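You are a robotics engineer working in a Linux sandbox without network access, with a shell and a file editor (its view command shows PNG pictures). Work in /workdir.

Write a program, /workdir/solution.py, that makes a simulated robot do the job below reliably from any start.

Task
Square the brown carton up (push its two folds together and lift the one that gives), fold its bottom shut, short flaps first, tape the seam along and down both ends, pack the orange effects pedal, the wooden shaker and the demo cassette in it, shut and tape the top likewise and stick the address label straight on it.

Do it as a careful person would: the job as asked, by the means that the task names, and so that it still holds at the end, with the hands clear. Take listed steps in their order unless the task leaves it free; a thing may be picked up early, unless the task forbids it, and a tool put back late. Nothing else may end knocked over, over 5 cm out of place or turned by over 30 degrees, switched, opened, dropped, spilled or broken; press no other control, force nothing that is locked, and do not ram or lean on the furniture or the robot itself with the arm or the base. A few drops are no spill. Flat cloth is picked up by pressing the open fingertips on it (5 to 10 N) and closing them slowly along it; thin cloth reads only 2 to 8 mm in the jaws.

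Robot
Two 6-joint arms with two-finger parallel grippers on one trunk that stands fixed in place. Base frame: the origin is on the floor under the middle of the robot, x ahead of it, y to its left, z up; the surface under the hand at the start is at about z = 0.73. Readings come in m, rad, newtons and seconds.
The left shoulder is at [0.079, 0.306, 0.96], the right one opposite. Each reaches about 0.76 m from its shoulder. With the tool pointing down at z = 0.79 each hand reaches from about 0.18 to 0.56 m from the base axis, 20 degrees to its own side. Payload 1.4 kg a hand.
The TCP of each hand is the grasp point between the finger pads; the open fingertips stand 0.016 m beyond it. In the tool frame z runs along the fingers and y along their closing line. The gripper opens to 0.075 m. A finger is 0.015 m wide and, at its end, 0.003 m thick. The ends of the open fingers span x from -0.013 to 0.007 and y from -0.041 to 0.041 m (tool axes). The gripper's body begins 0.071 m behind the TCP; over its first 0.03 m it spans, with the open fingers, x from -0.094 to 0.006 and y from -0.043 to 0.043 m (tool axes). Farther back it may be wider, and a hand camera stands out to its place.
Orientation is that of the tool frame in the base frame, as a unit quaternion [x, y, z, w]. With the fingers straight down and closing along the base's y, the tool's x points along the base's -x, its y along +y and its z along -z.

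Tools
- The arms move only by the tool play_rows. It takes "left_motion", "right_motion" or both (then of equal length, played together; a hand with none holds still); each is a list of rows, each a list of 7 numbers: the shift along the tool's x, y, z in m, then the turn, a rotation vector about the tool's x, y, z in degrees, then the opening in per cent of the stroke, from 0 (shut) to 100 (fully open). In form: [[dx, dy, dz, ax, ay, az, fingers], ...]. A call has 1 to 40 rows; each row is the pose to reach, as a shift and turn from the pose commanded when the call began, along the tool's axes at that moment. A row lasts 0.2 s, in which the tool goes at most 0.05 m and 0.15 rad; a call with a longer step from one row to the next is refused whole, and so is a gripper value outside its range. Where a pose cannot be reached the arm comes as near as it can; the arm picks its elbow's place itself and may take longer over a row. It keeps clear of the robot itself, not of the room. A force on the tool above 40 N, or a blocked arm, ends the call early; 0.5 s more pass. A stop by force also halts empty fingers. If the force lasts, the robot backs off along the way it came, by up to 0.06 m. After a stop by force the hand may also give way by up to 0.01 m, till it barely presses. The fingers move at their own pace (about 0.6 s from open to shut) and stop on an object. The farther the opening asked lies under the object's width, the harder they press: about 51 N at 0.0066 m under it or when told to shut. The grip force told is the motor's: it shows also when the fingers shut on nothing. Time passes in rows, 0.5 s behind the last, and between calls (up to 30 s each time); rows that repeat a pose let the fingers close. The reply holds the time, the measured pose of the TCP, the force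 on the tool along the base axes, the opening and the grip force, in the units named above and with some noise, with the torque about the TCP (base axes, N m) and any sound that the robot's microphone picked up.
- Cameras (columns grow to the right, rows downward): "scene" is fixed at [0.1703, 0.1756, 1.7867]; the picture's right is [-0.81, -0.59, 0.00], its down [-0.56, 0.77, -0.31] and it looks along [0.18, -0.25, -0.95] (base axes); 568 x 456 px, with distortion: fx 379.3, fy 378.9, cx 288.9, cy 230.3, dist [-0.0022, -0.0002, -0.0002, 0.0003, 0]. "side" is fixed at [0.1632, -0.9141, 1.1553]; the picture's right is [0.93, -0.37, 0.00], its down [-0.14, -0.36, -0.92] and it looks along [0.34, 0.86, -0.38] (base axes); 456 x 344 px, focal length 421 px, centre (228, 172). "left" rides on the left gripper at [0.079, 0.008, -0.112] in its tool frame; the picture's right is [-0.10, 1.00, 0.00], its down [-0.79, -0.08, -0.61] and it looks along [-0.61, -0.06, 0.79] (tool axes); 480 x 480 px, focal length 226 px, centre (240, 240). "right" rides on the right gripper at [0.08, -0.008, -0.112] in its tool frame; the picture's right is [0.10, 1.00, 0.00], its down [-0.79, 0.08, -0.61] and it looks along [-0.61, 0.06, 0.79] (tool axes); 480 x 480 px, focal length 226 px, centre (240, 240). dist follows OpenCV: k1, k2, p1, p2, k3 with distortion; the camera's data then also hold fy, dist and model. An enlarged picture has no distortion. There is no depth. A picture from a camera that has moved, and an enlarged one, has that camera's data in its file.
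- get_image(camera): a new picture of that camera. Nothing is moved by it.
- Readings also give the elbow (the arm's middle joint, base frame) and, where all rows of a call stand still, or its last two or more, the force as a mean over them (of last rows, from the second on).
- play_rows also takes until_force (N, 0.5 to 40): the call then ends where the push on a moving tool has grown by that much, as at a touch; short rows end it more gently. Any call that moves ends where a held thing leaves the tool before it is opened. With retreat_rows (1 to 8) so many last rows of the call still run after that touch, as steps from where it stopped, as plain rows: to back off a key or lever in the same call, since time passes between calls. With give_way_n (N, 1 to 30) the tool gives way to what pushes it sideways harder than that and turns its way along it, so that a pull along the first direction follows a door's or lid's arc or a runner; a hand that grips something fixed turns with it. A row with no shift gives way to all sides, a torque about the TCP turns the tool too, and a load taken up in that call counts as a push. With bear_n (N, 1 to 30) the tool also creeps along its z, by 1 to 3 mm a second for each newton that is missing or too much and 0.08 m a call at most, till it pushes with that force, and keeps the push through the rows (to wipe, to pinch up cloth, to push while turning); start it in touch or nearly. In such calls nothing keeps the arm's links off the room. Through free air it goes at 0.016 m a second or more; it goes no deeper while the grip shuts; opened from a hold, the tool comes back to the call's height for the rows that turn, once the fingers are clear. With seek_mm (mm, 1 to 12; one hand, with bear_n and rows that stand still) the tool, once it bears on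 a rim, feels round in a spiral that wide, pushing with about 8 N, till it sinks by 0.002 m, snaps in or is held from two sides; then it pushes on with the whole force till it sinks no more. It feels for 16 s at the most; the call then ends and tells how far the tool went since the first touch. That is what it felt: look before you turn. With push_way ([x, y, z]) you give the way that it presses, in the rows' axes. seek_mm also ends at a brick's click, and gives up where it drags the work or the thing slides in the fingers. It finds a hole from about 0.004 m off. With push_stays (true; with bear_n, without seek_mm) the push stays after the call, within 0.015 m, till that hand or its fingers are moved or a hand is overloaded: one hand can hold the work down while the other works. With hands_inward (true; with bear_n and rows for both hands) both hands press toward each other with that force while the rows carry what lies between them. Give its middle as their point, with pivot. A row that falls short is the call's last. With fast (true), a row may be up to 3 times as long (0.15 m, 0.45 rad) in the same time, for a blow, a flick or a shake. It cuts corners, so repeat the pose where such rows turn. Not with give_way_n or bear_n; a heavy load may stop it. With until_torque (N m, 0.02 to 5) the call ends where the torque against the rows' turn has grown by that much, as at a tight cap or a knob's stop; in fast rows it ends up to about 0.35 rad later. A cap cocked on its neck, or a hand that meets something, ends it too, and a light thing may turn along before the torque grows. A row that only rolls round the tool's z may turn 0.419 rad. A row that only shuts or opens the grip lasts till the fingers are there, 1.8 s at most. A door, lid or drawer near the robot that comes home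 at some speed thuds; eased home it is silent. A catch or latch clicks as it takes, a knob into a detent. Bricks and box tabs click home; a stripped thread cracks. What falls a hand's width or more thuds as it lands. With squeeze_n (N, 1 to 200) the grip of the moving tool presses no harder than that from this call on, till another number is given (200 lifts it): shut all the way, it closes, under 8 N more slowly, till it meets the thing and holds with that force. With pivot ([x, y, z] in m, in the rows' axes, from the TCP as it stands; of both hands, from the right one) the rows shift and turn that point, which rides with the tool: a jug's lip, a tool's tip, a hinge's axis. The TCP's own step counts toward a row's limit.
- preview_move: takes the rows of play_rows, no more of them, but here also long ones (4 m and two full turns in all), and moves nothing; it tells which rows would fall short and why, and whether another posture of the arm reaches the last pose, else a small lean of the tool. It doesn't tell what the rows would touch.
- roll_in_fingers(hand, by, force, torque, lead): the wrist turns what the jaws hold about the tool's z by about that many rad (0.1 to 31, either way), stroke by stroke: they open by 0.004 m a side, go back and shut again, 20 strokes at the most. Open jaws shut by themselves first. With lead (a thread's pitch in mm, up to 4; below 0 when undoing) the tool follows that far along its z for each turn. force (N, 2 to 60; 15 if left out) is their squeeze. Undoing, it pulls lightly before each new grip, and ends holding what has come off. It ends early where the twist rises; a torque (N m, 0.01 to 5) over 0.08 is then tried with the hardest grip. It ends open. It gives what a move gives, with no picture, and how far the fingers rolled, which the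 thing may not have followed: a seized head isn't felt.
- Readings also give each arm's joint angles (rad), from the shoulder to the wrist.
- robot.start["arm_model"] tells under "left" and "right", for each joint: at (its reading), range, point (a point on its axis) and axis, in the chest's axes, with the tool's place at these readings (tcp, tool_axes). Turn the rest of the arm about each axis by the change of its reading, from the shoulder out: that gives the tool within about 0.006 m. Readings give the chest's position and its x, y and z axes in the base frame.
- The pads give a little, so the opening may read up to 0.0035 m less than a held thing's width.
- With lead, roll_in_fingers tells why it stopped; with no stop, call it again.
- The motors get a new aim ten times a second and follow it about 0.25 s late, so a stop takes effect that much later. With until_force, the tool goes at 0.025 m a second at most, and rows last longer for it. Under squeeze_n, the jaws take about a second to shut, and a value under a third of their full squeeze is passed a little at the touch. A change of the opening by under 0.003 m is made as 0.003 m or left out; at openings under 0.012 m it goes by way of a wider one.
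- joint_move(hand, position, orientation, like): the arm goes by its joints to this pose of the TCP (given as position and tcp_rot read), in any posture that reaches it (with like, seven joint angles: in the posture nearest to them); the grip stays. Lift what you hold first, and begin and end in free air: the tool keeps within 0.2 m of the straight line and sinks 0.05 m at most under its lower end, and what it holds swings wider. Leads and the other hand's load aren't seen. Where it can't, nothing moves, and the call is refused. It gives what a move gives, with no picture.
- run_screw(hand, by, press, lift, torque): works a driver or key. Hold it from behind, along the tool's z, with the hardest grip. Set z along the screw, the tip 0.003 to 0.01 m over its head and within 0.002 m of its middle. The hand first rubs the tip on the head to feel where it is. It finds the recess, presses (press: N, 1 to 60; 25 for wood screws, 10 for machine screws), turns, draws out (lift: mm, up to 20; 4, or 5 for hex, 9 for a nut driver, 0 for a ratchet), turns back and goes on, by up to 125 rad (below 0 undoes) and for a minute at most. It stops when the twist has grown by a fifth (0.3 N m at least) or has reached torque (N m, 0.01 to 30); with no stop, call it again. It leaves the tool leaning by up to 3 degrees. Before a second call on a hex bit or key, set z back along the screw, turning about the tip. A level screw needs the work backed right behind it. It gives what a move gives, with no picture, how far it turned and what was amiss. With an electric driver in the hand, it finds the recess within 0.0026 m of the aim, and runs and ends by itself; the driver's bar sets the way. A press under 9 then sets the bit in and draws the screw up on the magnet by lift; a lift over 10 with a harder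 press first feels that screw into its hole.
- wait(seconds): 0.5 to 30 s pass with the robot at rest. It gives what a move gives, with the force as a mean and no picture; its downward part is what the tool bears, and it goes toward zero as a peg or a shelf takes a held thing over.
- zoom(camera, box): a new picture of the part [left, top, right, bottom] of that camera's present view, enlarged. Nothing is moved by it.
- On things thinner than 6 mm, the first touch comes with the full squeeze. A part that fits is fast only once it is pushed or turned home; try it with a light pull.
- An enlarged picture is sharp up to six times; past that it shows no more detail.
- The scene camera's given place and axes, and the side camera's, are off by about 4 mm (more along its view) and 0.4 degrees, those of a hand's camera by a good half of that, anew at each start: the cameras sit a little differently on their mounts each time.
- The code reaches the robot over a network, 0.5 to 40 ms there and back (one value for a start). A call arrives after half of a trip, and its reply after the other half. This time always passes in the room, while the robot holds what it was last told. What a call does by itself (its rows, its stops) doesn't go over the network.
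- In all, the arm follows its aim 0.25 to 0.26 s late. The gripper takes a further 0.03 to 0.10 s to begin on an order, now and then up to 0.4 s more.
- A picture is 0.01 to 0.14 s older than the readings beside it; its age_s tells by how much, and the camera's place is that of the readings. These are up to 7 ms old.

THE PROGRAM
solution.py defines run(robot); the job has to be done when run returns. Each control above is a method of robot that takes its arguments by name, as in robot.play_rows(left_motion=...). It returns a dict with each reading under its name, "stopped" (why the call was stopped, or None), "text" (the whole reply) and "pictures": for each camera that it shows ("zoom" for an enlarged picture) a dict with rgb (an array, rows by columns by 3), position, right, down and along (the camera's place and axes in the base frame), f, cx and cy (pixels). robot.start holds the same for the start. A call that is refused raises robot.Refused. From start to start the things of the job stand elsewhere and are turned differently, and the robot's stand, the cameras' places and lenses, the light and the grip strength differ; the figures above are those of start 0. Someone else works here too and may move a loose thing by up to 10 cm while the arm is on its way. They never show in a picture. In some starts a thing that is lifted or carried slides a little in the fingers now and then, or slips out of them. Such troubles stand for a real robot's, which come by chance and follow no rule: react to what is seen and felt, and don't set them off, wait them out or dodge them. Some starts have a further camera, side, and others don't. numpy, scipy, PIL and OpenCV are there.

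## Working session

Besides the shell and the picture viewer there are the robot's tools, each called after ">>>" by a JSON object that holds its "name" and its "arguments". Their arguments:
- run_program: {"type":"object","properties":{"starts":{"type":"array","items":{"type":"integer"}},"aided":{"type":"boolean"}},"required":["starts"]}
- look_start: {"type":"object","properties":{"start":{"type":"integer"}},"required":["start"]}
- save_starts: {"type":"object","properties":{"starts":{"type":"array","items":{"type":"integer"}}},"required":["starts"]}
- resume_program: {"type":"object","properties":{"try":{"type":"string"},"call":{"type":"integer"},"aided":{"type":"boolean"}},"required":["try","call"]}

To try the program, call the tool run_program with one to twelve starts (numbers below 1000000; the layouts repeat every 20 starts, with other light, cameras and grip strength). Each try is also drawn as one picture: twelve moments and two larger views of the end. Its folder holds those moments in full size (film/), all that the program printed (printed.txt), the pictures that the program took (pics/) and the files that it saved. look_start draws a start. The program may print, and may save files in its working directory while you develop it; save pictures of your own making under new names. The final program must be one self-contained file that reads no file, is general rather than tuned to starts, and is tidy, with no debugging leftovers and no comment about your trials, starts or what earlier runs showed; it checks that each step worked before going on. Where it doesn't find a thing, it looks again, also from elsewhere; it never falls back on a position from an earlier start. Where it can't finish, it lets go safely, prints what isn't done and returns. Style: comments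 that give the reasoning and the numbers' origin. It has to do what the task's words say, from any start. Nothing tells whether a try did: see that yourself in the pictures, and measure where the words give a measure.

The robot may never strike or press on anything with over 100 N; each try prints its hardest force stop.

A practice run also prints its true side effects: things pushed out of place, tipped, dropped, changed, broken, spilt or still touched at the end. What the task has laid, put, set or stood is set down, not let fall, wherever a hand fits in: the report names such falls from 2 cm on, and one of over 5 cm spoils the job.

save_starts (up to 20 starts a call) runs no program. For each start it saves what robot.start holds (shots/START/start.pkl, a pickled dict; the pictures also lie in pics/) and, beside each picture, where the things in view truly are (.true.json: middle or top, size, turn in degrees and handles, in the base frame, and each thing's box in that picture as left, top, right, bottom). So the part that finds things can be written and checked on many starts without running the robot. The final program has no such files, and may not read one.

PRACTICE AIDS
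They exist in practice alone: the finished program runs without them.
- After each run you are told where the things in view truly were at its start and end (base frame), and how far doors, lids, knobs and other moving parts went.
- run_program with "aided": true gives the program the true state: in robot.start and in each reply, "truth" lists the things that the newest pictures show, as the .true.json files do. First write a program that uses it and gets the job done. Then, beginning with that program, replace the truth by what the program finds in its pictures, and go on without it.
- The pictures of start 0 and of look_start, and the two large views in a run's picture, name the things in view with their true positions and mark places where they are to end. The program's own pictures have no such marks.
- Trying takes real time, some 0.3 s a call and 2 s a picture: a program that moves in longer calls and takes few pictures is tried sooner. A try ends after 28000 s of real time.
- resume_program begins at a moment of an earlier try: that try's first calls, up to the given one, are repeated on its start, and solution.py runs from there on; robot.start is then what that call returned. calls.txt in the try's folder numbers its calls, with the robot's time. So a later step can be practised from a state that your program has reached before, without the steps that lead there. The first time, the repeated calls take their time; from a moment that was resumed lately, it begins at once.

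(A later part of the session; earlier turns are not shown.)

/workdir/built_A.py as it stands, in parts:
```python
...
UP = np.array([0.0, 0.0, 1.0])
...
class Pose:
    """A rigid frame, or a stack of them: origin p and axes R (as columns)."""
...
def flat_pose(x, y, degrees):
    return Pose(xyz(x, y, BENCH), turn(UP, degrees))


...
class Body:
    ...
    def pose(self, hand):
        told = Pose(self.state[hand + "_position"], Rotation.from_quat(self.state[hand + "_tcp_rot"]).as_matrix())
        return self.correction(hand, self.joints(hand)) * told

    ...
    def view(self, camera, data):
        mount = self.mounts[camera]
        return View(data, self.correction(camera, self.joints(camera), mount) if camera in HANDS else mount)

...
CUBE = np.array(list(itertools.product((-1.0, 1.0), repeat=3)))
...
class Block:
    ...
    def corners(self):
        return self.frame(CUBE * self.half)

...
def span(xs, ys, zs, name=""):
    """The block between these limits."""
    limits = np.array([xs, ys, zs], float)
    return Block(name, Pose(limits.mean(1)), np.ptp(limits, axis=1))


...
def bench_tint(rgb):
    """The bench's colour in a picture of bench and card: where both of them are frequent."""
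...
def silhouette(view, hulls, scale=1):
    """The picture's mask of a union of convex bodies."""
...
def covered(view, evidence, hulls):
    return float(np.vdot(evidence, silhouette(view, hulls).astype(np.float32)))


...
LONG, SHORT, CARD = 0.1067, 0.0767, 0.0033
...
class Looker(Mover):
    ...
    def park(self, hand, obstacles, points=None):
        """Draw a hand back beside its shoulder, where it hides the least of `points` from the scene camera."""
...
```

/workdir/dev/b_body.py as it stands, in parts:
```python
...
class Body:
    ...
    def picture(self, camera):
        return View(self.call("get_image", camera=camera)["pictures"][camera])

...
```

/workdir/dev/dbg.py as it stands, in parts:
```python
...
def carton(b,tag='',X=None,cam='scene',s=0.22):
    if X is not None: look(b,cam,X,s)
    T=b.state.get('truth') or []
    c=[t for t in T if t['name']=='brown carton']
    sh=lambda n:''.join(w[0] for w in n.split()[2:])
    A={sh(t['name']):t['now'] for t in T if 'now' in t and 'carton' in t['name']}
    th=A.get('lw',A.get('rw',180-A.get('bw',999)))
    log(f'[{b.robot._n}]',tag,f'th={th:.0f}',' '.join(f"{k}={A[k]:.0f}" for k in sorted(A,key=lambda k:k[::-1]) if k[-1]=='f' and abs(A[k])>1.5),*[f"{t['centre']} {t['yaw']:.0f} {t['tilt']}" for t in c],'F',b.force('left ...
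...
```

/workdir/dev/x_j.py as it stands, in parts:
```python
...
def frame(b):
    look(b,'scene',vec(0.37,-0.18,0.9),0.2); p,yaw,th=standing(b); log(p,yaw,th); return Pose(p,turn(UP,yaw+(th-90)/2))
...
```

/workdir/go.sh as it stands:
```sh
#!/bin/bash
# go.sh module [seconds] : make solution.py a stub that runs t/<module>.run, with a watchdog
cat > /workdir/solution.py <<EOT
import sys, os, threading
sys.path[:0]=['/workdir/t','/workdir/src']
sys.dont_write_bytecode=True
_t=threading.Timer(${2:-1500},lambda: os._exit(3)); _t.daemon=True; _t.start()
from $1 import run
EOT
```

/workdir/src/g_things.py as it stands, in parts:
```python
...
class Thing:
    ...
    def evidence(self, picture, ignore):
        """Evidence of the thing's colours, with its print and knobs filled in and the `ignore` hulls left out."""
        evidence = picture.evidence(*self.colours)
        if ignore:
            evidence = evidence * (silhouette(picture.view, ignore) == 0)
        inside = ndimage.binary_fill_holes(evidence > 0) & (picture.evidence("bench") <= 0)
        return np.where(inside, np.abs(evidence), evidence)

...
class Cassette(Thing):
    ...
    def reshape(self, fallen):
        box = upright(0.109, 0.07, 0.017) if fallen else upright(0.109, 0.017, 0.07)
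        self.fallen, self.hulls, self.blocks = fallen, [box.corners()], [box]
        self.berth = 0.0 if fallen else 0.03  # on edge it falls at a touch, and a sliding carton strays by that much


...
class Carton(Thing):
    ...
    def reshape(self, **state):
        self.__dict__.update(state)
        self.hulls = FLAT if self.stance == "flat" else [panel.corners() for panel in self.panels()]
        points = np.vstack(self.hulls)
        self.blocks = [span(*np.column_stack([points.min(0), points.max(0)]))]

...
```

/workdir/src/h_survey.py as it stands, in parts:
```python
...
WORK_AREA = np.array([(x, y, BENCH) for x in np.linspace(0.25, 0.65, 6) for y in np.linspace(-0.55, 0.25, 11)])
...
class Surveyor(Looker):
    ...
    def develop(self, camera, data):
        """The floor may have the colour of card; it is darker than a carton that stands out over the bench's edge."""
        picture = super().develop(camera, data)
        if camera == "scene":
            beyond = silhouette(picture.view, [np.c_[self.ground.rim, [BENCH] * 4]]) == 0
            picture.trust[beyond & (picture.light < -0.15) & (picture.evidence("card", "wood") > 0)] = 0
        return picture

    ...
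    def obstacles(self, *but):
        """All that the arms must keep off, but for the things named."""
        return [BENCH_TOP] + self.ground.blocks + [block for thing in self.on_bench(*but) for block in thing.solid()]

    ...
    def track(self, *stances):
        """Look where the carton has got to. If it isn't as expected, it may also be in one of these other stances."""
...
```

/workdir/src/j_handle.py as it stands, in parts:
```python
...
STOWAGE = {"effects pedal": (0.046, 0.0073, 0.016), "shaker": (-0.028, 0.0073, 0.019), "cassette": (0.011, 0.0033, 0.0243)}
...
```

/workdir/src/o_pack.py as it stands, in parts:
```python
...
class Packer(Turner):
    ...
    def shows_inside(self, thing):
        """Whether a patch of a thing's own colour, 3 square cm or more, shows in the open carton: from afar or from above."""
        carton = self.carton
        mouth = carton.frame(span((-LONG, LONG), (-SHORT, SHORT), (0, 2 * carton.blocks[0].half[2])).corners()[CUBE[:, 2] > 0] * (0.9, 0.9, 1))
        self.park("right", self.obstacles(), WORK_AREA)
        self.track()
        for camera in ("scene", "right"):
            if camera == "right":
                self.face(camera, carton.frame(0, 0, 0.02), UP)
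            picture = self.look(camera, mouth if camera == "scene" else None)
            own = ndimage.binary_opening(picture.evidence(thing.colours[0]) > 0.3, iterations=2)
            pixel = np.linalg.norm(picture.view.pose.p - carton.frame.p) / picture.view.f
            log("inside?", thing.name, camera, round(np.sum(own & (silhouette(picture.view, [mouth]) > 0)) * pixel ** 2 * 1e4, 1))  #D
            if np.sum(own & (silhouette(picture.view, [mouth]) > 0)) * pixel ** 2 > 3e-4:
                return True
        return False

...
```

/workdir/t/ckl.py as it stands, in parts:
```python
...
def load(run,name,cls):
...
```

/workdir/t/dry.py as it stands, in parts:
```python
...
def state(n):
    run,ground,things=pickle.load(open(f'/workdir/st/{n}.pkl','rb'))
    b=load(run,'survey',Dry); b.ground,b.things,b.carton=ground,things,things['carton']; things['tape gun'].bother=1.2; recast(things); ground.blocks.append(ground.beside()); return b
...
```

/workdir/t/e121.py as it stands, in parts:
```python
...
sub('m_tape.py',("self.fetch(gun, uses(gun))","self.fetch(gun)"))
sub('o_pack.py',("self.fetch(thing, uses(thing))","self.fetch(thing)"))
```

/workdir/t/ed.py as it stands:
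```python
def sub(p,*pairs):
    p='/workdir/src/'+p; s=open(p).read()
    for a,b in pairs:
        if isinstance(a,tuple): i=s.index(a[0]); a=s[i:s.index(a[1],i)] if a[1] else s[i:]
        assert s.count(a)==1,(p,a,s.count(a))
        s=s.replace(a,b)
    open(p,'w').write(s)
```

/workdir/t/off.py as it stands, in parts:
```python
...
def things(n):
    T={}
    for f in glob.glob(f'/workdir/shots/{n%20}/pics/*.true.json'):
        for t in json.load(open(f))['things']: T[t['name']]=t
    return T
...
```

```bash
cd /workdir/t && python3 - <<'E'
from ed import sub
sub('o_pack.py',
('''            own = ndimage.binary_opening(picture.evidence(thing.colours[0]) > 0.3, iterations=2)
            pixel = np.linalg.norm(picture.view.pose.p - carton.frame.p) / picture.view.f
            log("inside?", thing.name, camera, round(np.sum(own & (silhouette(picture.view, [mouth]) > 0)) * pixel ** 2 * 1e4, 1))  #D
            if np.sum(own & (silhouette(picture.view, [mouth]) > 0)) * pixel ** 2 > 3e-4:
''','''            view, own = picture.view, ndimage.binary_opening(picture.evidence(thing.colours[0]) > 0.3, iterations=2)
            area = covered(view, own, [mouth]) * (np.linalg.norm(view.pose.p - carton.frame.p) / view.f[0]) ** 2
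            log("inside?", thing.name, camera, round(area * 1e4, 1))  #D
            if area > 3e-4:
'''),
('''        mouth = carton.frame(span((-LONG, LONG), (-SHORT, SHORT), (0, 2 * carton.blocks[0].half[2])).corners()[CUBE[:, 2] > 0] * (0.9, 0.9, 1))
        self.park("right", self.obstacles(), WORK_AREA)
        self.track()
''','''        self.park("right", self.obstacles(), WORK_AREA)
        self.track()
        mouth = carton.frame(CUBE * (LONG, SHORT, 0) + 2 * carton.blocks[0].half[2] * UP)
'''))
E
cat > e133.py <<'E'
from dry import *
import dry as D, json
from PIL import Image
for run,lay,n,s,pl in (('117_start109',9,'485_zoom','476_scene',(0.3978,-0.2139,-58.7)),('117_start101',1,'480_zoom','463_scene',(0.423,-0.177,-61))):
    def raw(n):
        j=json.load(open(f'/workdir/runs/{run}/pics/{n}.json')); j['rgb']=np.array(Image.open(f'/workdir/runs/{run}/pics/{n}.png').convert('RGB')); return j
    b=state(lay); b.mounts={c:Pose() for c in b.mounts}; b.tints={'scene':bench_tint(raw(s)['rgb'])}
    b.carton.reshape(stance='standing',sealed=True,shear=89.); b.carton.frame=flat_pose(*pl)
    b.look=lambda *a: b.develop('scene',raw(n)); builtins.log=print
    for k in STOWAGE: print(run,k,b.shows_inside(b.things[k]))
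E
python3 e133.py && cd .. && ./go.sh r14 4000
```

```text
inside? effects pedal scene 21.8
117_start109 effects pedal True
inside? shaker scene 45.3
117_start109 shaker True
inside? cassette scene 0.0
inside? cassette right 0.0
117_start109 cassette False
inside? effects pedal scene 20.7
117_start101 effects pedal True
inside? shaker scene 0.0
inside? shaker right 0.0
117_start101 shaker False
inside? cassette scene 0.0
inside? cassette right 0.0
117_start101 cassette False
```

>>> {"name": "run_program", "arguments": {"starts": [109,101,100,102,105,107,72,53,74,56,78,79], "aided": true}}

```text
start 109: the program ran to its end; ended at 6 s after 3 calls; force stops 0; side effects: none; picture: runs/118_start109/film.png
truly, at the start (base frame, m): brown carton middle [0.375, -0.185, 0.732], turned -90.0 degrees; orange effects pedal middle [0.564, -0.095, 0.749], turned -102.0 degrees; brown carton inside top [0.33, -0.185, 0.808], turned -90.0 degrees; wooden shaker middle [0.364, 0.108, 0.748], turned -13.0 degrees; demo cassette middle [0.565, -0.26, 0.765], turned -88.0 degrees; address label middle [0.5, 0.055, 0.805], turned -90.0 degrees; woofer middle [0.315, 0.365, 0.759], turned -90.0 degrees; brass thumb nut middle [0.295, 0.463, 0.737], turned -90.0 degrees; brown carton back bottom flap middle [0.286, -0.335, 0.741], turned to 0.0 degrees (shut 90.0, open 0.0); brass thumb nut middle [0.35, 0.463, 0.737], turned -90.0 degrees; brown carton front bottom flap middle [0.286, -0.185, 0.732], turned to 0.0 degrees (shut 90.0, open 0.0); brown carton left bottom flap middle [0.29, -0.155, 0.738], turned to 0.0 degrees (shut 90.0, open 0.0); brown carton back wall middle [0.375, -0.335, 0.741], turned to 178.0 degrees (shut 90.0, open 0.0);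 brown carton right bottom flap middle [0.29, -0.365, 0.734], turned to -0.0 degrees (shut 90.0, open 0.0); brown carton left wall middle [0.375, -0.155, 0.738], turned to 2.0 degrees (shut 90.0, open 0.0); brown carton right wall middle [0.375, -0.365, 0.734], turned to 2.0 degrees (shut 90.0, open 0.0)
truly, at the end (base frame, m): brown carton middle [0.375, -0.185, 0.732], turned -90.0 degrees; orange effects pedal middle [0.564, -0.095, 0.749], turned -102.0 degrees; brown carton inside top [0.33, -0.185, 0.808], turned -90.0 degrees; wooden shaker middle [0.364, 0.108, 0.748], turned -13.0 degrees; demo cassette middle [0.565, -0.26, 0.765], turned -88.0 degrees; address label middle [0.5, 0.055, 0.805], turned -90.0 degrees; brown carton back bottom flap middle [0.286, -0.335, 0.741], turned to 0.0 degrees (shut 90.0, open 0.0); brown carton front bottom flap middle [0.286, -0.185, 0.732], turned to 0.0 degrees (shut 90.0, open 0.0); brown carton left bottom flap middle [0.29, -0.155, 0.738], turned to 0.0 degrees (shut 90.0, open 0.0); brown carton back wall middle [0.375, -0.335, 0.741], turned to 178.0 degrees (shut 90.0, open 0.0); brown carton right bottom flap middle [0.29, -0.365, 0.734], turned to -0.0 degrees (shut 90.0, open 0.0); brown carton left wall middle [0.375, -0.155, 0.738], turned to 2.0 degrees (shut 90.0, open 0.0); brown carton right wall middle [0.375, -0.365, 0.734], turned to 2.0 degrees (shut 90.0, open 0.0); woofer middle [0.315, 0.365, 0.759], turned -90.0 degrees; brown carton back top flap middle [0.464, -0.335, 0.741], turned to 0.0 degrees (shut 90.0, open 0.0); brown carton front top flap middle [0.464, -0.185, 0.732], turned to 0.0 degrees (shut 90.0, open 0.0)
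truly, parts that move: brown carton back bottom flap turns from 90 (shut) to 0 (open) degrees: 0 at the start, 0 to 0 on the way, 0 at the end; brown carton front bottom flap turns from 90 (shut) to 0 (open) degrees: 0 at the start, 0 to 0 on the way, 0 at the end; brown carton left bottom flap turns from 90 (shut) to 0 (open) degrees: 0 at the start, 0 to 0 on the way, 0 at the end; brown carton back wall turns from 90 (shut) to 0 (open) degrees: 178 at the start, 178 to 178 on the way, 178 at the end; brown carton right bottom flap turns from 90 (shut) to 0 (open) degrees: -0 at the start, -0 to -0 on the way, -0 at the end; brown carton left wall turns from 90 (shut) to 0 (open) degrees: 2 at the start, 2 to 2 on the way, 2 at the end; brown carton right wall turns from 90 (shut) to 0 (open) degrees: 2 at the start, 2 to 2 on the way, 2 at the end; brown carton back top flap turns from 90 (shut) to 0 (open) degrees: 0 at the start, 0 to 0 on the way, 0 at the end
Trouble at 0 s: name 'sys' is not defined.
Trouble at 2 s: name 'sys' is not defined.
Trouble at 4 s: name 'sys' is not defined.
Trouble at 6 s: name 'sys' is not defined.

start 101: the program ran to its end; ended at 6 s after 3 calls; force stops 0; side effects: none; picture: runs/118_start101/film.png
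truly, at the start (base frame, m): brown carton middle [0.369, -0.127, 0.732], turned -85.0 degrees; orange effects pedal middle [0.484, 0.063, 0.749], turned 8.0 degrees; brown carton inside top [0.324, -0.13, 0.808], turned -85.0 degrees; wooden shaker middle [0.323, 0.118, 0.748], turned 21.0 degrees; demo cassette middle [0.591, -0.09, 0.765], turned -116.0 degrees; address label middle [0.591, 0.115, 0.805], turned -70.0 degrees; brown carton back bottom flap middle [0.293, -0.283, 0.741], turned to 0.0 degrees (shut 90.0, open 0.0); brown carton back wall middle [0.381, -0.276, 0.741], turned to 178.0 degrees (shut 90.0, open 0.0); brown carton front bottom flap middle [0.28, -0.134, 0.732], turned to 0.0 degrees (shut 90.0, open 0.0); brown carton right bottom flap middle [0.299, -0.313, 0.734], turned to -0.0 degrees (shut 90.0, open 0.0); brown carton right wall middle [0.384, -0.306, 0.734], turned to 2.0 degrees (shut 90.0, open 0.0); brown carton left bottom flap middle [0.282, -0.104, 0.738], turned to 0.0 degrees (shut 90.0, open 0.0); brown carton left wall middle [0.366, -0.097, 0.738], turned to 2.0 degrees (shut 90.0, open 0.0); brown carton back top flap middle [0.47, -0.268, 0.741], turned to 0.0 degrees (shut 90.0, open 0.0); woofer ring middle [0.365, 0.295, 0.735], turned -90.0 degrees; brown carton right top flap middle [0.469, -0.299, 0.734], turned to -0.0 degrees (shut 90.0, open 0.0)
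truly, at the end (base frame, m): brown carton middle [0.369, -0.127, 0.732], turned -85.0 degrees; orange effects pedal middle [0.484, 0.063, 0.749], turned 8.0 degrees; brown carton inside top [0.324, -0.13, 0.808], turned -85.0 degrees; wooden shaker middle [0.323, 0.118, 0.748], turned 21.0 degrees; demo cassette middle [0.591, -0.09, 0.765], turned -116.0 degrees; address label middle [0.591, 0.115, 0.805], turned -70.0 degrees; brown carton back bottom flap middle [0.293, -0.283, 0.741], turned to 0.0 degrees (shut 90.0, open 0.0); brown carton back wall middle [0.381, -0.276, 0.741], turned to 178.0 degrees (shut 90.0, open 0.0); brown carton front bottom flap middle [0.28, -0.134, 0.732], turned to 0.0 degrees (shut 90.0, open 0.0); brown carton right bottom flap middle [0.299, -0.313, 0.734], turned to -0.0 degrees (shut 90.0, open 0.0); brown carton right wall middle [0.384, -0.306, 0.734], turned to 2.0 degrees (shut 90.0, open 0.0); brown carton left bottom flap middle [0.282, -0.104, 0.738], turned to 0.0 degrees (shut 90.0, open 0.0); brown carton left wall middle [0.366, -0.097, 0.738], turned to 2.0 degrees (shut 90.0, open 0.0); brown carton back top flap middle [0.47, -0.268, 0.741], turned to 0.0 degrees (shut 90.0, open 0.0); brown carton right top flap middle [0.469, -0.299, 0.734], turned to -0.0 degrees (shut 90.0, open 0.0); brown carton front top flap middle [0.457, -0.119, 0.732], turned to 0.0 degrees (shut 90.0, open 0.0)
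truly, parts that move: brown carton back bottom flap turns from 90 (shut) to 0 (open) degrees: 0 at the start, 0 to 0 on the way, 0 at the end; brown carton back wall turns from 90 (shut) to 0 (open) degrees: 178 at the start, 178 to 178 on the way, 178 at the end; brown carton front bottom flap turns from 90 (shut) to 0 (open) degrees: 0 at the start, 0 to 0 on the way, 0 at the end; brown carton right bottom flap turns from 90 (shut) to 0 (open) degrees: -0 at the start, -0 to -0 on the way, -0 at the end; brown carton right wall turns from 90 (shut) to 0 (open) degrees: 2 at the start, 2 to 2 on the way, 2 at the end; brown carton left bottom flap turns from 90 (shut) to 0 (open) degrees: 0 at the start, 0 to 0 on the way, 0 at the end; brown carton left wall turns from 90 (shut) to 0 (open) degrees: 2 at the start, 2 to 2 on the way, 2 at the end; brown carton back top flap turns from 90 (shut) to 0 (open) degrees: 0 at the start, 0 to 0 on the way, 0 at the end
Trouble at 0 s: name 'sys' is not defined.
Trouble at 2 s: name 'sys' is not defined.
Trouble at 4 s: name 'sys' is not defined.
Trouble at 6 s: name 'sys' is not defined.

start 100: the program ran to its end; ended at 6 s after 3 calls; force stops 0; side effects: none; picture: runs/118_start100/film.png
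truly, at the start (base frame, m): brown carton middle [0.436, -0.219, 0.732], turned -69.0 degrees; orange effects pedal middle [0.396, -0.019, 0.749], turned 48.0 degrees; brown carton inside top [0.394, -0.234, 0.808], turned -69.0 degrees; wooden shaker middle [0.445, 0.092, 0.748], turned -69.0 degrees; demo cassette middle [0.648, -0.266, 0.765], turned -70.0 degrees; address label middle [0.6, 0.052, 0.805], turned -88.0 degrees; woofer middle [0.365, 0.365, 0.759], turned -90.0 degrees; brass thumb nut middle [0.345, 0.463, 0.737], turned -90.0 degrees; brass thumb nut middle [0.4, 0.463, 0.737], turned -90.0 degrees; woofer ring middle [0.365, 0.245, 0.735], turned -90.0 degrees; brown carton left bottom flap middle [0.346, -0.22, 0.738], turned to 0.0 degrees (shut 90.0, open 0.0); brown carton front bottom flap middle [0.353, -0.25, 0.732], turned to 0.0 degrees (shut 90.0, open 0.0); brown carton left wall middle [0.425, -0.19, 0.738], turned to 2.0 degrees (shut 90.0, open 0.0); brown carton back bottom flap middle [0.405, -0.39, 0.741], turned to 0.0 degrees (shut 90.0, open 0.0); plywood frame middle [0.54, 0.385, 0.742], turned 0.0 degrees; oak parts strip middle [0.375, 0.635, 0.736], turned -90.0 degrees
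truly, at the end (base frame, m): brown carton middle [0.436, -0.219, 0.732], turned -69.0 degrees; orange effects pedal middle [0.396, -0.019, 0.749], turned 48.0 degrees; brown carton inside top [0.394, -0.234, 0.808], turned -69.0 degrees; wooden shaker middle [0.445, 0.092, 0.748], turned -69.0 degrees; demo cassette middle [0.648, -0.266, 0.765], turned -70.0 degrees; address label middle [0.6, 0.052, 0.805], turned -88.0 degrees; brown carton left bottom flap middle [0.346, -0.22, 0.738], turned to 0.0 degrees (shut 90.0, open 0.0); woofer middle [0.365, 0.365, 0.759], turned -90.0 degrees; brown carton front bottom flap middle [0.353, -0.25, 0.732], turned to 0.0 degrees (shut 90.0, open 0.0); brass thumb nut middle [0.345, 0.463, 0.737], turned -90.0 degrees; brown carton left wall middle [0.425, -0.19, 0.738], turned to 2.0 degrees (shut 90.0, open 0.0); brass thumb nut middle [0.4, 0.463, 0.737], turned -90.0 degrees; brown carton back bottom flap middle [0.405, -0.39, 0.741], turned to 0.0 degrees (shut 90.0, open 0.0); woofer ring middle [0.365, 0.245, 0.735], turned -90.0 degrees; brown carton right bottom flap middle [0.42, -0.417, 0.734], turned to -0.0 degrees (shut 90.0, open 0.0); brown carton back wall middle [0.489, -0.359, 0.741], turned to 178.0 degrees (shut 90.0, open 0.0)
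truly, parts that move: brown carton left bottom flap turns from 90 (shut) to 0 (open) degrees: 0 at the start, 0 to 0 on the way, 0 at the end; brown carton front bottom flap turns from 90 (shut) to 0 (open) degrees: 0 at the start, 0 to 0 on the way, 0 at the end; brown carton left wall turns from 90 (shut) to 0 (open) degrees: 2 at the start, 2 to 2 on the way, 2 at the end; brown carton back bottom flap turns from 90 (shut) to 0 (open) degrees: 0 at the start, 0 to 0 on the way, 0 at the end; brown carton right bottom flap turns from 90 (shut) to 0 (open) degrees: -0 at the start, -0 to -0 on the way, -0 at the end; brown carton back wall turns from 90 (shut) to 0 (open) degrees: 178 at the start, 178 to 178 on the way, 178 at the end
Trouble at 0 s: name 'sys' is not defined.
Trouble at 2 s: name 'sys' is not defined.
Trouble at 4 s: name 'sys' is not defined.
Trouble at 6 s: name 'sys' is not defined.

start 102: the program ran to its end; ended at 6 s after 3 calls; force stops 0; side effects: none; picture: runs/118_start102/film.png
truly, at the start (base frame, m): brown carton middle [0.336, -0.112, 0.732], turned -70.0 degrees; orange effects pedal middle [0.331, 0.083, 0.749], turned 110.0 degrees; brown carton inside top [0.294, -0.127, 0.808], turned -70.0 degrees; wooden shaker middle [0.355, 0.195, 0.748], turned -46.0 degrees; demo cassette middle [0.562, -0.156, 0.765], turned -78.0 degrees; address label middle [0.527, 0.138, 0.805], turned -113.0 degrees; woofer middle [0.315, 0.465, 0.759], turned -90.0 degrees; brown carton back wall middle [0.387, -0.253, 0.741], turned to 178.0 degrees (shut 90.0, open 0.0); brown carton back bottom flap middle [0.304, -0.283, 0.741], turned to 0.0 degrees (shut 90.0, open 0.0); woofer ring middle [0.315, 0.345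, 0.735], turned -90.0 degrees; brown carton left wall middle [0.326, -0.083, 0.738], turned to 2.0 degrees (shut 90.0, open 0.0); brown carton front bottom flap middle [0.253, -0.142, 0.732], turned to 0.0 degrees (shut 90.0, open 0.0); brown carton right wall middle [0.397, -0.281, 0.734], turned to 2.0 degrees (shut 90.0, open 0.0); brown carton left bottom flap middle [0.246, -0.112, 0.738], turned to 0.0 degrees (shut 90.0, open 0.0); brass thumb nut middle [0.295, 0.563, 0.737], turned -90.0 degrees; brown carton right bottom flap middle [0.317, -0.31, 0.734], turned to -0.0 degrees (shut 90.0, open 0.0)
truly, at the end (base frame, m): brown carton middle [0.336, -0.112, 0.732], turned -70.0 degrees; orange effects pedal middle [0.331, 0.083, 0.749], turned 110.0 degrees; brown carton inside top [0.294, -0.127, 0.808], turned -70.0 degrees; wooden shaker middle [0.355, 0.195, 0.748], turned -46.0 degrees; demo cassette middle [0.562, -0.156, 0.765], turned -78.0 degrees; address label middle [0.527, 0.138, 0.805], turned -113.0 degrees; brown carton back wall middle [0.387, -0.253, 0.741], turned to 178.0 degrees (shut 90.0, open 0.0); brown carton back bottom flap middle [0.304, -0.283, 0.741], turned to 0.0 degrees (shut 90.0, open 0.0); brown carton left wall middle [0.326, -0.083, 0.738], turned to 2.0 degrees (shut 90.0, open 0.0); brown carton front bottom flap middle [0.253, -0.142, 0.732], turned to 0.0 degrees (shut 90.0, open 0.0); brown carton right wall middle [0.397, -0.281, 0.734], turned to 2.0 degrees (shut 90.0, open 0.0); brown carton left bottom flap middle [0.246, -0.112, 0.738], turned to 0.0 degrees (shut 90.0, open 0.0); brown carton right bottom flap middle [0.317, -0.31, 0.734], turned to -0.0 degrees (shut 90.0, open 0.0); brown carton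 back top flap middle [0.471, -0.223, 0.741], turned to 0.0 degrees (shut 90.0, open 0.0); brown carton front top flap middle [0.42, -0.082, 0.732], turned to 0.0 degrees (shut 90.0, open 0.0); brown carton left top flap middle [0.406, -0.055, 0.738], turned to 0.0 degrees (shut 90.0, open 0.0)
truly, parts that move: brown carton back wall turns from 90 (shut) to 0 (open) degrees: 178 at the start, 178 to 178 on the way, 178 at the end; brown carton back bottom flap turns from 90 (shut) to 0 (open) degrees: 0 at the start, 0 to 0 on the way, 0 at the end; brown carton left wall turns from 90 (shut) to 0 (open) degrees: 2 at the start, 2 to 2 on the way, 2 at the end; brown carton front bottom flap turns from 90 (shut) to 0 (open) degrees: 0 at the start, 0 to 0 on the way, 0 at the end; brown carton right wall turns from 90 (shut) to 0 (open) degrees: 2 at the start, 2 to 2 on the way, 2 at the end; brown carton left bottom flap turns from 90 (shut) to 0 (open) degrees: 0 at the start, 0 to 0 on the way, 0 at the end; brown carton right bottom flap turns from 90 (shut) to 0 (open) degrees: -0 at the start, -0 to -0 on the way, -0 at the end; brown carton back top flap turns from 90 (shut) to 0 (open) degrees: 0 at the start, 0 to 0 on the way, 0 at the end
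Trouble at 0 s: name 'sys' is not defined.
Trouble at 2 s: name 'sys' is not defined.
Trouble at 4 s: name 'sys' is not defined.
Trouble at 6 s: name 'sys' is not defined.

start 105: the program ran to its end; ended at 6 s after 3 calls; force stops 0; side effects: none; picture: runs/118_start105/film.png
truly, at the start (base frame, m): orange effects pedal middle [0.336, 0.144, 0.749], turned 178.0 degrees; brown carton inside top [0.43, -0.085, 0.808], turned -90.0 degrees; wooden shaker middle [0.465, 0.149, 0.748], turned -112.0 degrees; demo cassette middle [0.665, -0.16, 0.765], turned -88.0 degrees; address label middle [0.6, 0.155, 0.805], turned -90.0 degrees; brown carton front bottom flap middle [0.386, -0.085, 0.732], turned to 0.0 degrees (shut 90.0, open 0.0); brown carton left bottom flap middle [0.39, -0.055, 0.738], turned to 0.0 degrees (shut 90.0, open 0.0); brown carton back bottom flap middle [0.386, -0.235, 0.741], turned to 0.0 degrees (shut 90.0, open 0.0); brown carton right bottom flap middle [0.39, -0.265, 0.734], turned to -0.0 degrees (shut 90.0, open 0.0); brown carton left wall middle [0.475, -0.055, 0.738], turned to 2.0 degrees (shut 90.0, open 0.0); brown carton back wall middle [0.475, -0.235, 0.741], turned to 178.0 degrees (shut 90.0, open 0.0); brown carton right wall middle [0.475, -0.265, 0.734], turned to 2.0 degrees (shut 90.0, open 0.0); woofer ring middle [0.415, 0.345, 0.735], turned -90.0 degrees; brown carton left top flap middle [0.56, -0.055, 0.738], turned to 0.0 degrees (shut 90.0, open 0.0); brown carton front top flap middle [0.564, -0.085, 0.732], turned to 0.0 degrees (shut 90.0, open 0.0); brown carton back top flap middle [0.564, -0.235, 0.741], turned to 0.0 degrees (shut 90.0, open 0.0)
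truly, at the end (base frame, m): orange effects pedal middle [0.336, 0.144, 0.749], turned 178.0 degrees; brown carton inside top [0.43, -0.085, 0.808], turned -90.0 degrees; wooden shaker middle [0.465, 0.149, 0.748], turned -112.0 degrees; demo cassette middle [0.665, -0.16, 0.765], turned -88.0 degrees; address label middle [0.6, 0.155, 0.805], turned -90.0 degrees; brown carton front bottom flap middle [0.386, -0.085, 0.732], turned to 0.0 degrees (shut 90.0, open 0.0); brown carton left bottom flap middle [0.39, -0.055, 0.738], turned to 0.0 degrees (shut 90.0, open 0.0); brown carton back bottom flap middle [0.386, -0.235, 0.741], turned to 0.0 degrees (shut 90.0, open 0.0); brown carton right bottom flap middle [0.39, -0.265, 0.734], turned to -0.0 degrees (shut 90.0, open 0.0); brown carton left wall middle [0.475, -0.055, 0.738], turned to 2.0 degrees (shut 90.0, open 0.0); brown carton back wall middle [0.475, -0.235, 0.741], turned to 178.0 degrees (shut 90.0, open 0.0); brown carton right wall middle [0.475, -0.265, 0.734], turned to 2.0 degrees (shut 90.0, open 0.0); brown carton left top flap middle [0.56, -0.055, 0.738], turned to 0.0 degrees (shut 90.0, open 0.0); brown carton front top flap middle [0.564, -0.085, 0.732], turned to 0.0 degrees (shut 90.0, open 0.0); brown carton back top flap middle [0.564, -0.235, 0.741], turned to 0.0 degrees (shut 90.0, open 0.0); brown carton right top flap middle [0.56, -0.265, 0.734], turned to -0.0 degrees (shut 90.0, open 0.0)
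truly, parts that move: brown carton front bottom flap turns from 90 (shut) to 0 (open) degrees: 0 at the start, 0 to 0 on the way, 0 at the end; brown carton left bottom flap turns from 90 (shut) to 0 (open) degrees: 0 at the start, 0 to 0 on the way, 0 at the end; brown carton back bottom flap turns from 90 (shut) to 0 (open) degrees: 0 at the start, 0 to 0 on the way, 0 at the end; brown carton right bottom flap turns from 90 (shut) to 0 (open) degrees: -0 at the start, -0 to -0 on the way, -0 at the end; brown carton left wall turns from 90 (shut) to 0 (open) degrees: 2 at the start, 2 to 2 on the way, 2 at the end; brown carton back wall turns from 90 (shut) to 0 (open) degrees: 178 at the start, 178 to 178 on the way, 178 at the end; brown carton right wall turns from 90 (shut) to 0 (open) degrees: 2 at the start, 2 to 2 on the way, 2 at the end; brown carton left top flap turns from 90 (shut) to 0 (open) degrees: 0 at the start, 0 to 0 on the way, 0 at the end
Trouble at 0 s: name 'sys' is not defined.
Trouble at 2 s: name 'sys' is not defined.
Trouble at 4 s: name 'sys' is not defined.
Trouble at 6 s: name 'sys' is not defined.

start 107: the program ran to its end; ended at 5 s after 3 calls; force stops 0; side effects: none; picture: runs/118_start107/film.png
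truly, at the start (base frame, m): brown carton middle [0.393, -0.221, 0.732], turned -76.0 degrees; orange effects pedal middle [0.253, -0.033, 0.749], turned -16.0 degrees; brown carton inside top [0.35, -0.232, 0.808], turned -76.0 degrees; wooden shaker middle [0.369, 0.05, 0.748], turned 47.0 degrees; demo cassette middle [0.588, -0.193, 0.765], turned -73.0 degrees; address label middle [0.493, 0.063, 0.805], turned -69.0 degrees; brown carton back bottom flap middle [0.344, -0.388, 0.741], turned to 0.0 degrees (shut 90.0, open 0.0); brown carton back wall middle [0.43, -0.366, 0.741], turned to 178.0 degrees (shut 90.0, open 0.0); brown carton front bottom flap middle [0.307, -0.243, 0.732], turned to 0.0 degrees (shut 90.0, open 0.0); brown carton right bottom flap middle [0.355, -0.416, 0.734], turned to -0.0 degrees (shut 90.0, open 0.0); brown carton left bottom flap middle [0.303, -0.213, 0.738], turned to 0.0 degrees (shut 90.0, open 0.0); brown carton left wall middle [0.385, -0.192, 0.738], turned to 2.0 degrees (shut 90.0, open 0.0); brown carton back top flap middle [0.516, -0.344, 0.741], turned to 0.0 degrees (shut 90.0, open 0.0); brown carton front top flap middle [0.479, -0.199, 0.732], turned to 0.0 degrees (shut 90.0, open 0.0); brown carton left top flap middle [0.467, -0.171, 0.738], turned to 0.0 degrees (shut 90.0, open 0.0); label feeder middle [0.517, 0.072, 0.767], turned -69.0 degrees
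truly, at the end (base frame, m): brown carton middle [0.393, -0.221, 0.732], turned -76.0 degrees; orange effects pedal middle [0.253, -0.033, 0.749], turned -16.0 degrees; brown carton inside top [0.35, -0.232, 0.808], turned -76.0 degrees; wooden shaker middle [0.369, 0.05, 0.748], turned 47.0 degrees; demo cassette middle [0.588, -0.193, 0.765], turned -73.0 degrees; address label middle [0.493, 0.063, 0.805], turned -69.0 degrees; brown carton back bottom flap middle [0.344, -0.388, 0.741], turned to 0.0 degrees (shut 90.0, open 0.0); brown carton back wall middle [0.43, -0.366, 0.741], turned to 178.0 degrees (shut 90.0, open 0.0); brown carton front bottom flap middle [0.307, -0.243, 0.732], turned to 0.0 degrees (shut 90.0, open 0.0); brown carton right bottom flap middle [0.355, -0.416, 0.734], turned to -0.0 degrees (shut 90.0, open 0.0); brown carton left bottom flap middle [0.303, -0.213, 0.738], turned to 0.0 degrees (shut 90.0, open 0.0); brown carton left wall middle [0.385, -0.192, 0.738], turned to 2.0 degrees (shut 90.0, open 0.0); brown carton back top flap middle [0.516, -0.344, 0.741], turned to 0.0 degrees (shut 90.0, open 0.0); brown carton front top flap middle [0.479, -0.199, 0.732], turned to 0.0 degrees (shut 90.0, open 0.0); brown carton left top flap middle [0.467, -0.171, 0.738], turned to 0.0 degrees (shut 90.0, open 0.0); red tape gun middle [0.422, -0.555, 0.759], turned -5.0 degrees
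truly, parts that move: brown carton back bottom flap turns from 90 (shut) to 0 (open) degrees: 0 at the start, 0 to 0 on the way, 0 at the end; brown carton back wall turns from 90 (shut) to 0 (open) degrees: 178 at the start, 178 to 178 on the way, 178 at the end; brown carton front bottom flap turns from 90 (shut) to 0 (open) degrees: 0 at the start, 0 to 0 on the way, 0 at the end; brown carton right bottom flap turns from 90 (shut) to 0 (open) degrees: -0 at the start, -0 to -0 on the way, -0 at the end; brown carton left bottom flap turns from 90 (shut) to 0 (open) degrees: 0 at the start, 0 to 0 on the way, 0 at the end; brown carton left wall turns from 90 (shut) to 0 (open) degrees: 2 at the start, 2 to 2 on the way, 2 at the end; brown carton back top flap turns from 90 (shut) to 0 (open) degrees: 0 at the start, 0 to 0 on the way, 0 at the end; brown carton front top flap turns from 90 (shut) to 0 (open) degrees: 0 at the start, 0 to 0 on the way, 0 at the end
Trouble at 0 s: name 'sys' is not defined.
Trouble at 2 s: name 'sys' is not defined.
Trouble at 4 s: name 'sys' is not defined.
Trouble at 6 s: name 'sys' is not defined.

start 72: the program ran to its end; ended at 5 s after 3 calls; force stops 0; side effects: none; picture: runs/118_start72/film.png
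truly, at the start (base frame, m): brown carton middle [0.478, -0.008, 0.732], turned -123.0 degrees; orange effects pedal middle [0.617, -0.136, 0.749], turned 33.0 degrees; brown carton inside top [0.441, 0.016, 0.808], turned -123.0 degrees; wooden shaker middle [0.561, 0.253, 0.748], turned -28.0 degrees; demo cassette middle [0.53, -0.227, 0.765], turned -114.0 degrees; address label middle [0.646, 0.128, 0.805], turned -152.0 degrees; brown carton back bottom flap middle [0.322, -0.085, 0.741], turned to 0.0 degrees (shut 90.0, open 0.0); brown carton back wall middle [0.396, -0.133, 0.741], turned to 178.0 degrees (shut 90.0, open 0.0); brown carton left bottom flap middle [0.424, 0.064, 0.738], turned to 0.0 degrees (shut 90.0, open 0.0); brown carton back top flap middle [0.47, -0.182, 0.741], turned to 0.0 degrees (shut 90.0, open 0.0); brown carton front bottom flap middle [0.404, 0.041, 0.732], turned to 0.0 degrees (shut 90.0, open 0.0); brown carton left wall middle [0.495, 0.017, 0.738], turned to 2.0 degrees (shut 90.0, open 0.0); red tape gun middle [0.267, -0.332, 0.759], turned -45.0 degrees; brown carton front top flap middle [0.552, -0.057, 0.732], turned to 0.0 degrees (shut 90.0, open 0.0); brown carton left top flap middle [0.566, -0.029, 0.738], turned to 0.0 degrees (shut 90.0, open 0.0); label feeder middle [0.658, 0.105, 0.767], turned -152.0 degrees
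truly, at the end (base frame, m): brown carton middle [0.478, -0.008, 0.732], turned -123.0 degrees; orange effects pedal middle [0.617, -0.136, 0.749], turned 33.0 degrees; brown carton inside top [0.441, 0.016, 0.808], turned -123.0 degrees; wooden shaker middle [0.561, 0.253, 0.748], turned -28.0 degrees; demo cassette middle [0.53, -0.227, 0.765], turned -114.0 degrees; address label middle [0.646, 0.128, 0.805], turned -152.0 degrees; brown carton back bottom flap middle [0.322, -0.085, 0.741], turned to 0.0 degrees (shut 90.0, open 0.0); brown carton back wall middle [0.396, -0.133, 0.741], turned to 178.0 degrees (shut 90.0, open 0.0); brown carton back top flap middle [0.47, -0.182, 0.741], turned to 0.0 degrees (shut 90.0, open 0.0); brown carton front bottom flap middle [0.404, 0.041, 0.732], turned to 0.0 degrees (shut 90.0, open 0.0); brown carton left bottom flap middle [0.424, 0.064, 0.738], turned to 0.0 degrees (shut 90.0, open 0.0); brown carton left wall middle [0.495, 0.017, 0.738], turned to 2.0 degrees (shut 90.0, open 0.0); red tape gun middle [0.267, -0.332, 0.759], turned -45.0 degrees; brown carton front top flap middle [0.552, -0.057, 0.732], turned to 0.0 degrees (shut 90.0, open 0.0); brown carton left top flap middle [0.566, -0.029, 0.738], turned to 0.0 degrees (shut 90.0, open 0.0); label feeder middle [0.658, 0.105, 0.767], turned -152.0 degrees
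truly, parts that move: brown carton back bottom flap turns from 90 (shut) to 0 (open) degrees: 0 at the start, 0 to 0 on the way, 0 at the end; brown carton back wall turns from 90 (shut) to 0 (open) degrees: 178 at the start, 178 to 178 on the way, 178 at the end; brown carton left bottom flap turns from 90 (shut) to 0 (open) degrees: 0 at the start, 0 to 0 on the way, 0 at the end; brown carton back top flap turns from 90 (shut) to 0 (open) degrees: 0 at the start, 0 to 0 on the way, 0 at the end; brown carton front bottom flap turns from 90 (shut) to 0 (open) degrees: 0 at the start, 0 to 0 on the way, 0 at the end; brown carton left wall turns from 90 (shut) to 0 (open) degrees: 2 at the start, 2 to 2 on the way, 2 at the end; brown carton front top flap turns from 90 (shut) to 0 (open) degrees: 0 at the start, 0 to 0 on the way, 0 at the end; brown carton left top flap turns from 90 (shut) to 0 (open) degrees: 0 at the start, 0 to 0 on the way, 0 at the end
Trouble at 0 s: name 'sys' is not defined.
Trouble at 2 s: name 'sys' is not defined.
Trouble at 4 s: name 'sys' is not defined.
Trouble at 6 s: name 'sys' is not defined.

start 53: the program ran to its end; ended at 6 s after 3 calls; force stops 0; side effects: none; picture: runs/118_start53/film.png
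truly, at the start (base frame, m): brown carton middle [0.274, -0.117, 0.732], turned -71.0 degrees; orange effects pedal middle [0.52, -0.047, 0.749], turned -163.0 degrees; brown carton inside top [0.231, -0.131, 0.808], turned -71.0 degrees; wooden shaker middle [0.259, 0.141, 0.748], turned 177.0 degrees; demo cassette middle [0.518, -0.237, 0.765], turned -68.0 degrees; address label middle [0.455, 0.132, 0.805], turned -78.0 degrees; brown carton back wall middle [0.322, -0.258, 0.741], turned to 178.0 degrees (shut 90.0, open 0.0); brown carton back bottom flap middle [0.238, -0.287, 0.741], turned to 0.0 degrees (shut 90.0, open 0.0); brown carton right wall middle [0.332, -0.287, 0.734], turned to 2.0 degrees (shut 90.0, open 0.0); brown carton right bottom flap middle [0.252, -0.314, 0.734], turned to -0.0 degrees (shut 90.0, open 0.0); brown carton back top flap middle [0.406, -0.23, 0.741], turned to 0.0 degrees (shut 90.0, open 0.0); brown carton right top flap middle [0.412, -0.259, 0.734], turned to -0.0 degrees (shut 90.0, open 0.0); brown carton left top flap middle [0.344, -0.061, 0.738], turned to 0.0 degrees (shut 90.0, open 0.0); brown carton left wall middle [0.264, -0.088, 0.738], turned to 2.0 degrees (shut 90.0, open 0.0); brown carton front bottom flap middle [0.19, -0.145, 0.732], turned to 0.0 degrees (shut 90.0, open 0.0); brown carton front top flap middle [0.358, -0.088, 0.732], turned to 0.0 degrees (shut 90.0, open 0.0)
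truly, at the end (base frame, m): brown carton middle [0.274, -0.117, 0.732], turned -71.0 degrees; orange effects pedal middle [0.52, -0.047, 0.749], turned -163.0 degrees; brown carton inside top [0.231, -0.131, 0.808], turned -71.0 degrees; wooden shaker middle [0.259, 0.141, 0.748], turned 177.0 degrees; demo cassette middle [0.518, -0.237, 0.765], turned -68.0 degrees; address label middle [0.455, 0.132, 0.805], turned -78.0 degrees; brown carton back wall middle [0.322, -0.258, 0.741], turned to 178.0 degrees (shut 90.0, open 0.0); brown carton back bottom flap middle [0.238, -0.287, 0.741], turned to 0.0 degrees (shut 90.0, open 0.0); brown carton right wall middle [0.332, -0.287, 0.734], turned to 2.0 degrees (shut 90.0, open 0.0); brown carton right bottom flap middle [0.252, -0.314, 0.734], turned to -0.0 degrees (shut 90.0, open 0.0); brown carton back top flap middle [0.406, -0.23, 0.741], turned to 0.0 degrees (shut 90.0, open 0.0); brown carton right top flap middle [0.412, -0.259, 0.734], turned to -0.0 degrees (shut 90.0, open 0.0); brown carton front bottom flap middle [0.19, -0.145, 0.732], turned to 0.0 degrees (shut 90.0, open 0.0); brown carton left wall middle [0.264, -0.088, 0.738], turned to 2.0 degrees (shut 90.0, open 0.0); brown carton left bottom flap middle [0.184, -0.116, 0.738], turned to 0.0 degrees (shut 90.0, open 0.0); brown carton front top flap middle [0.358, -0.088, 0.732], turned to 0.0 degrees (shut 90.0, open 0.0)
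truly, parts that move: brown carton back wall turns from 90 (shut) to 0 (open) degrees: 178 at the start, 178 to 178 on the way, 178 at the end; brown carton back bottom flap turns from 90 (shut) to 0 (open) degrees: 0 at the start, 0 to 0 on the way, 0 at the end; brown carton right wall turns from 90 (shut) to 0 (open) degrees: 2 at the start, 2 to 2 on the way, 2 at the end; brown carton right bottom flap turns from 90 (shut) to 0 (open) degrees: -0 at the start, -0 to -0 on the way, -0 at the end; brown carton back top flap turns from 90 (shut) to 0 (open) degrees: 0 at the start, 0 to 0 on the way, 0 at the end; brown carton right top flap turns from 90 (shut) to 0 (open) degrees: -0 at the start, -0 to -0 on the way, -0 at the end; brown carton left top flap turns from 90 (shut) to 0 (open) degrees: 0 at the start, 0 to 0 on the way, 0 at the end; brown carton left wall turns from 90 (shut) to 0 (open) degrees: 2 at the start, 2 to 2 on the way, 2 at the end
Trouble at 0 s: name 'sys' is not defined.
Trouble at 2 s: name 'sys' is not defined.
Trouble at 4 s: name 'sys' is not defined.
Trouble at 6 s: name 'sys' is not defined.

start 74: the program ran to its end; ended at 6 s after 3 calls; force stops 0; side effects: none; picture: runs/118_start74/film.png
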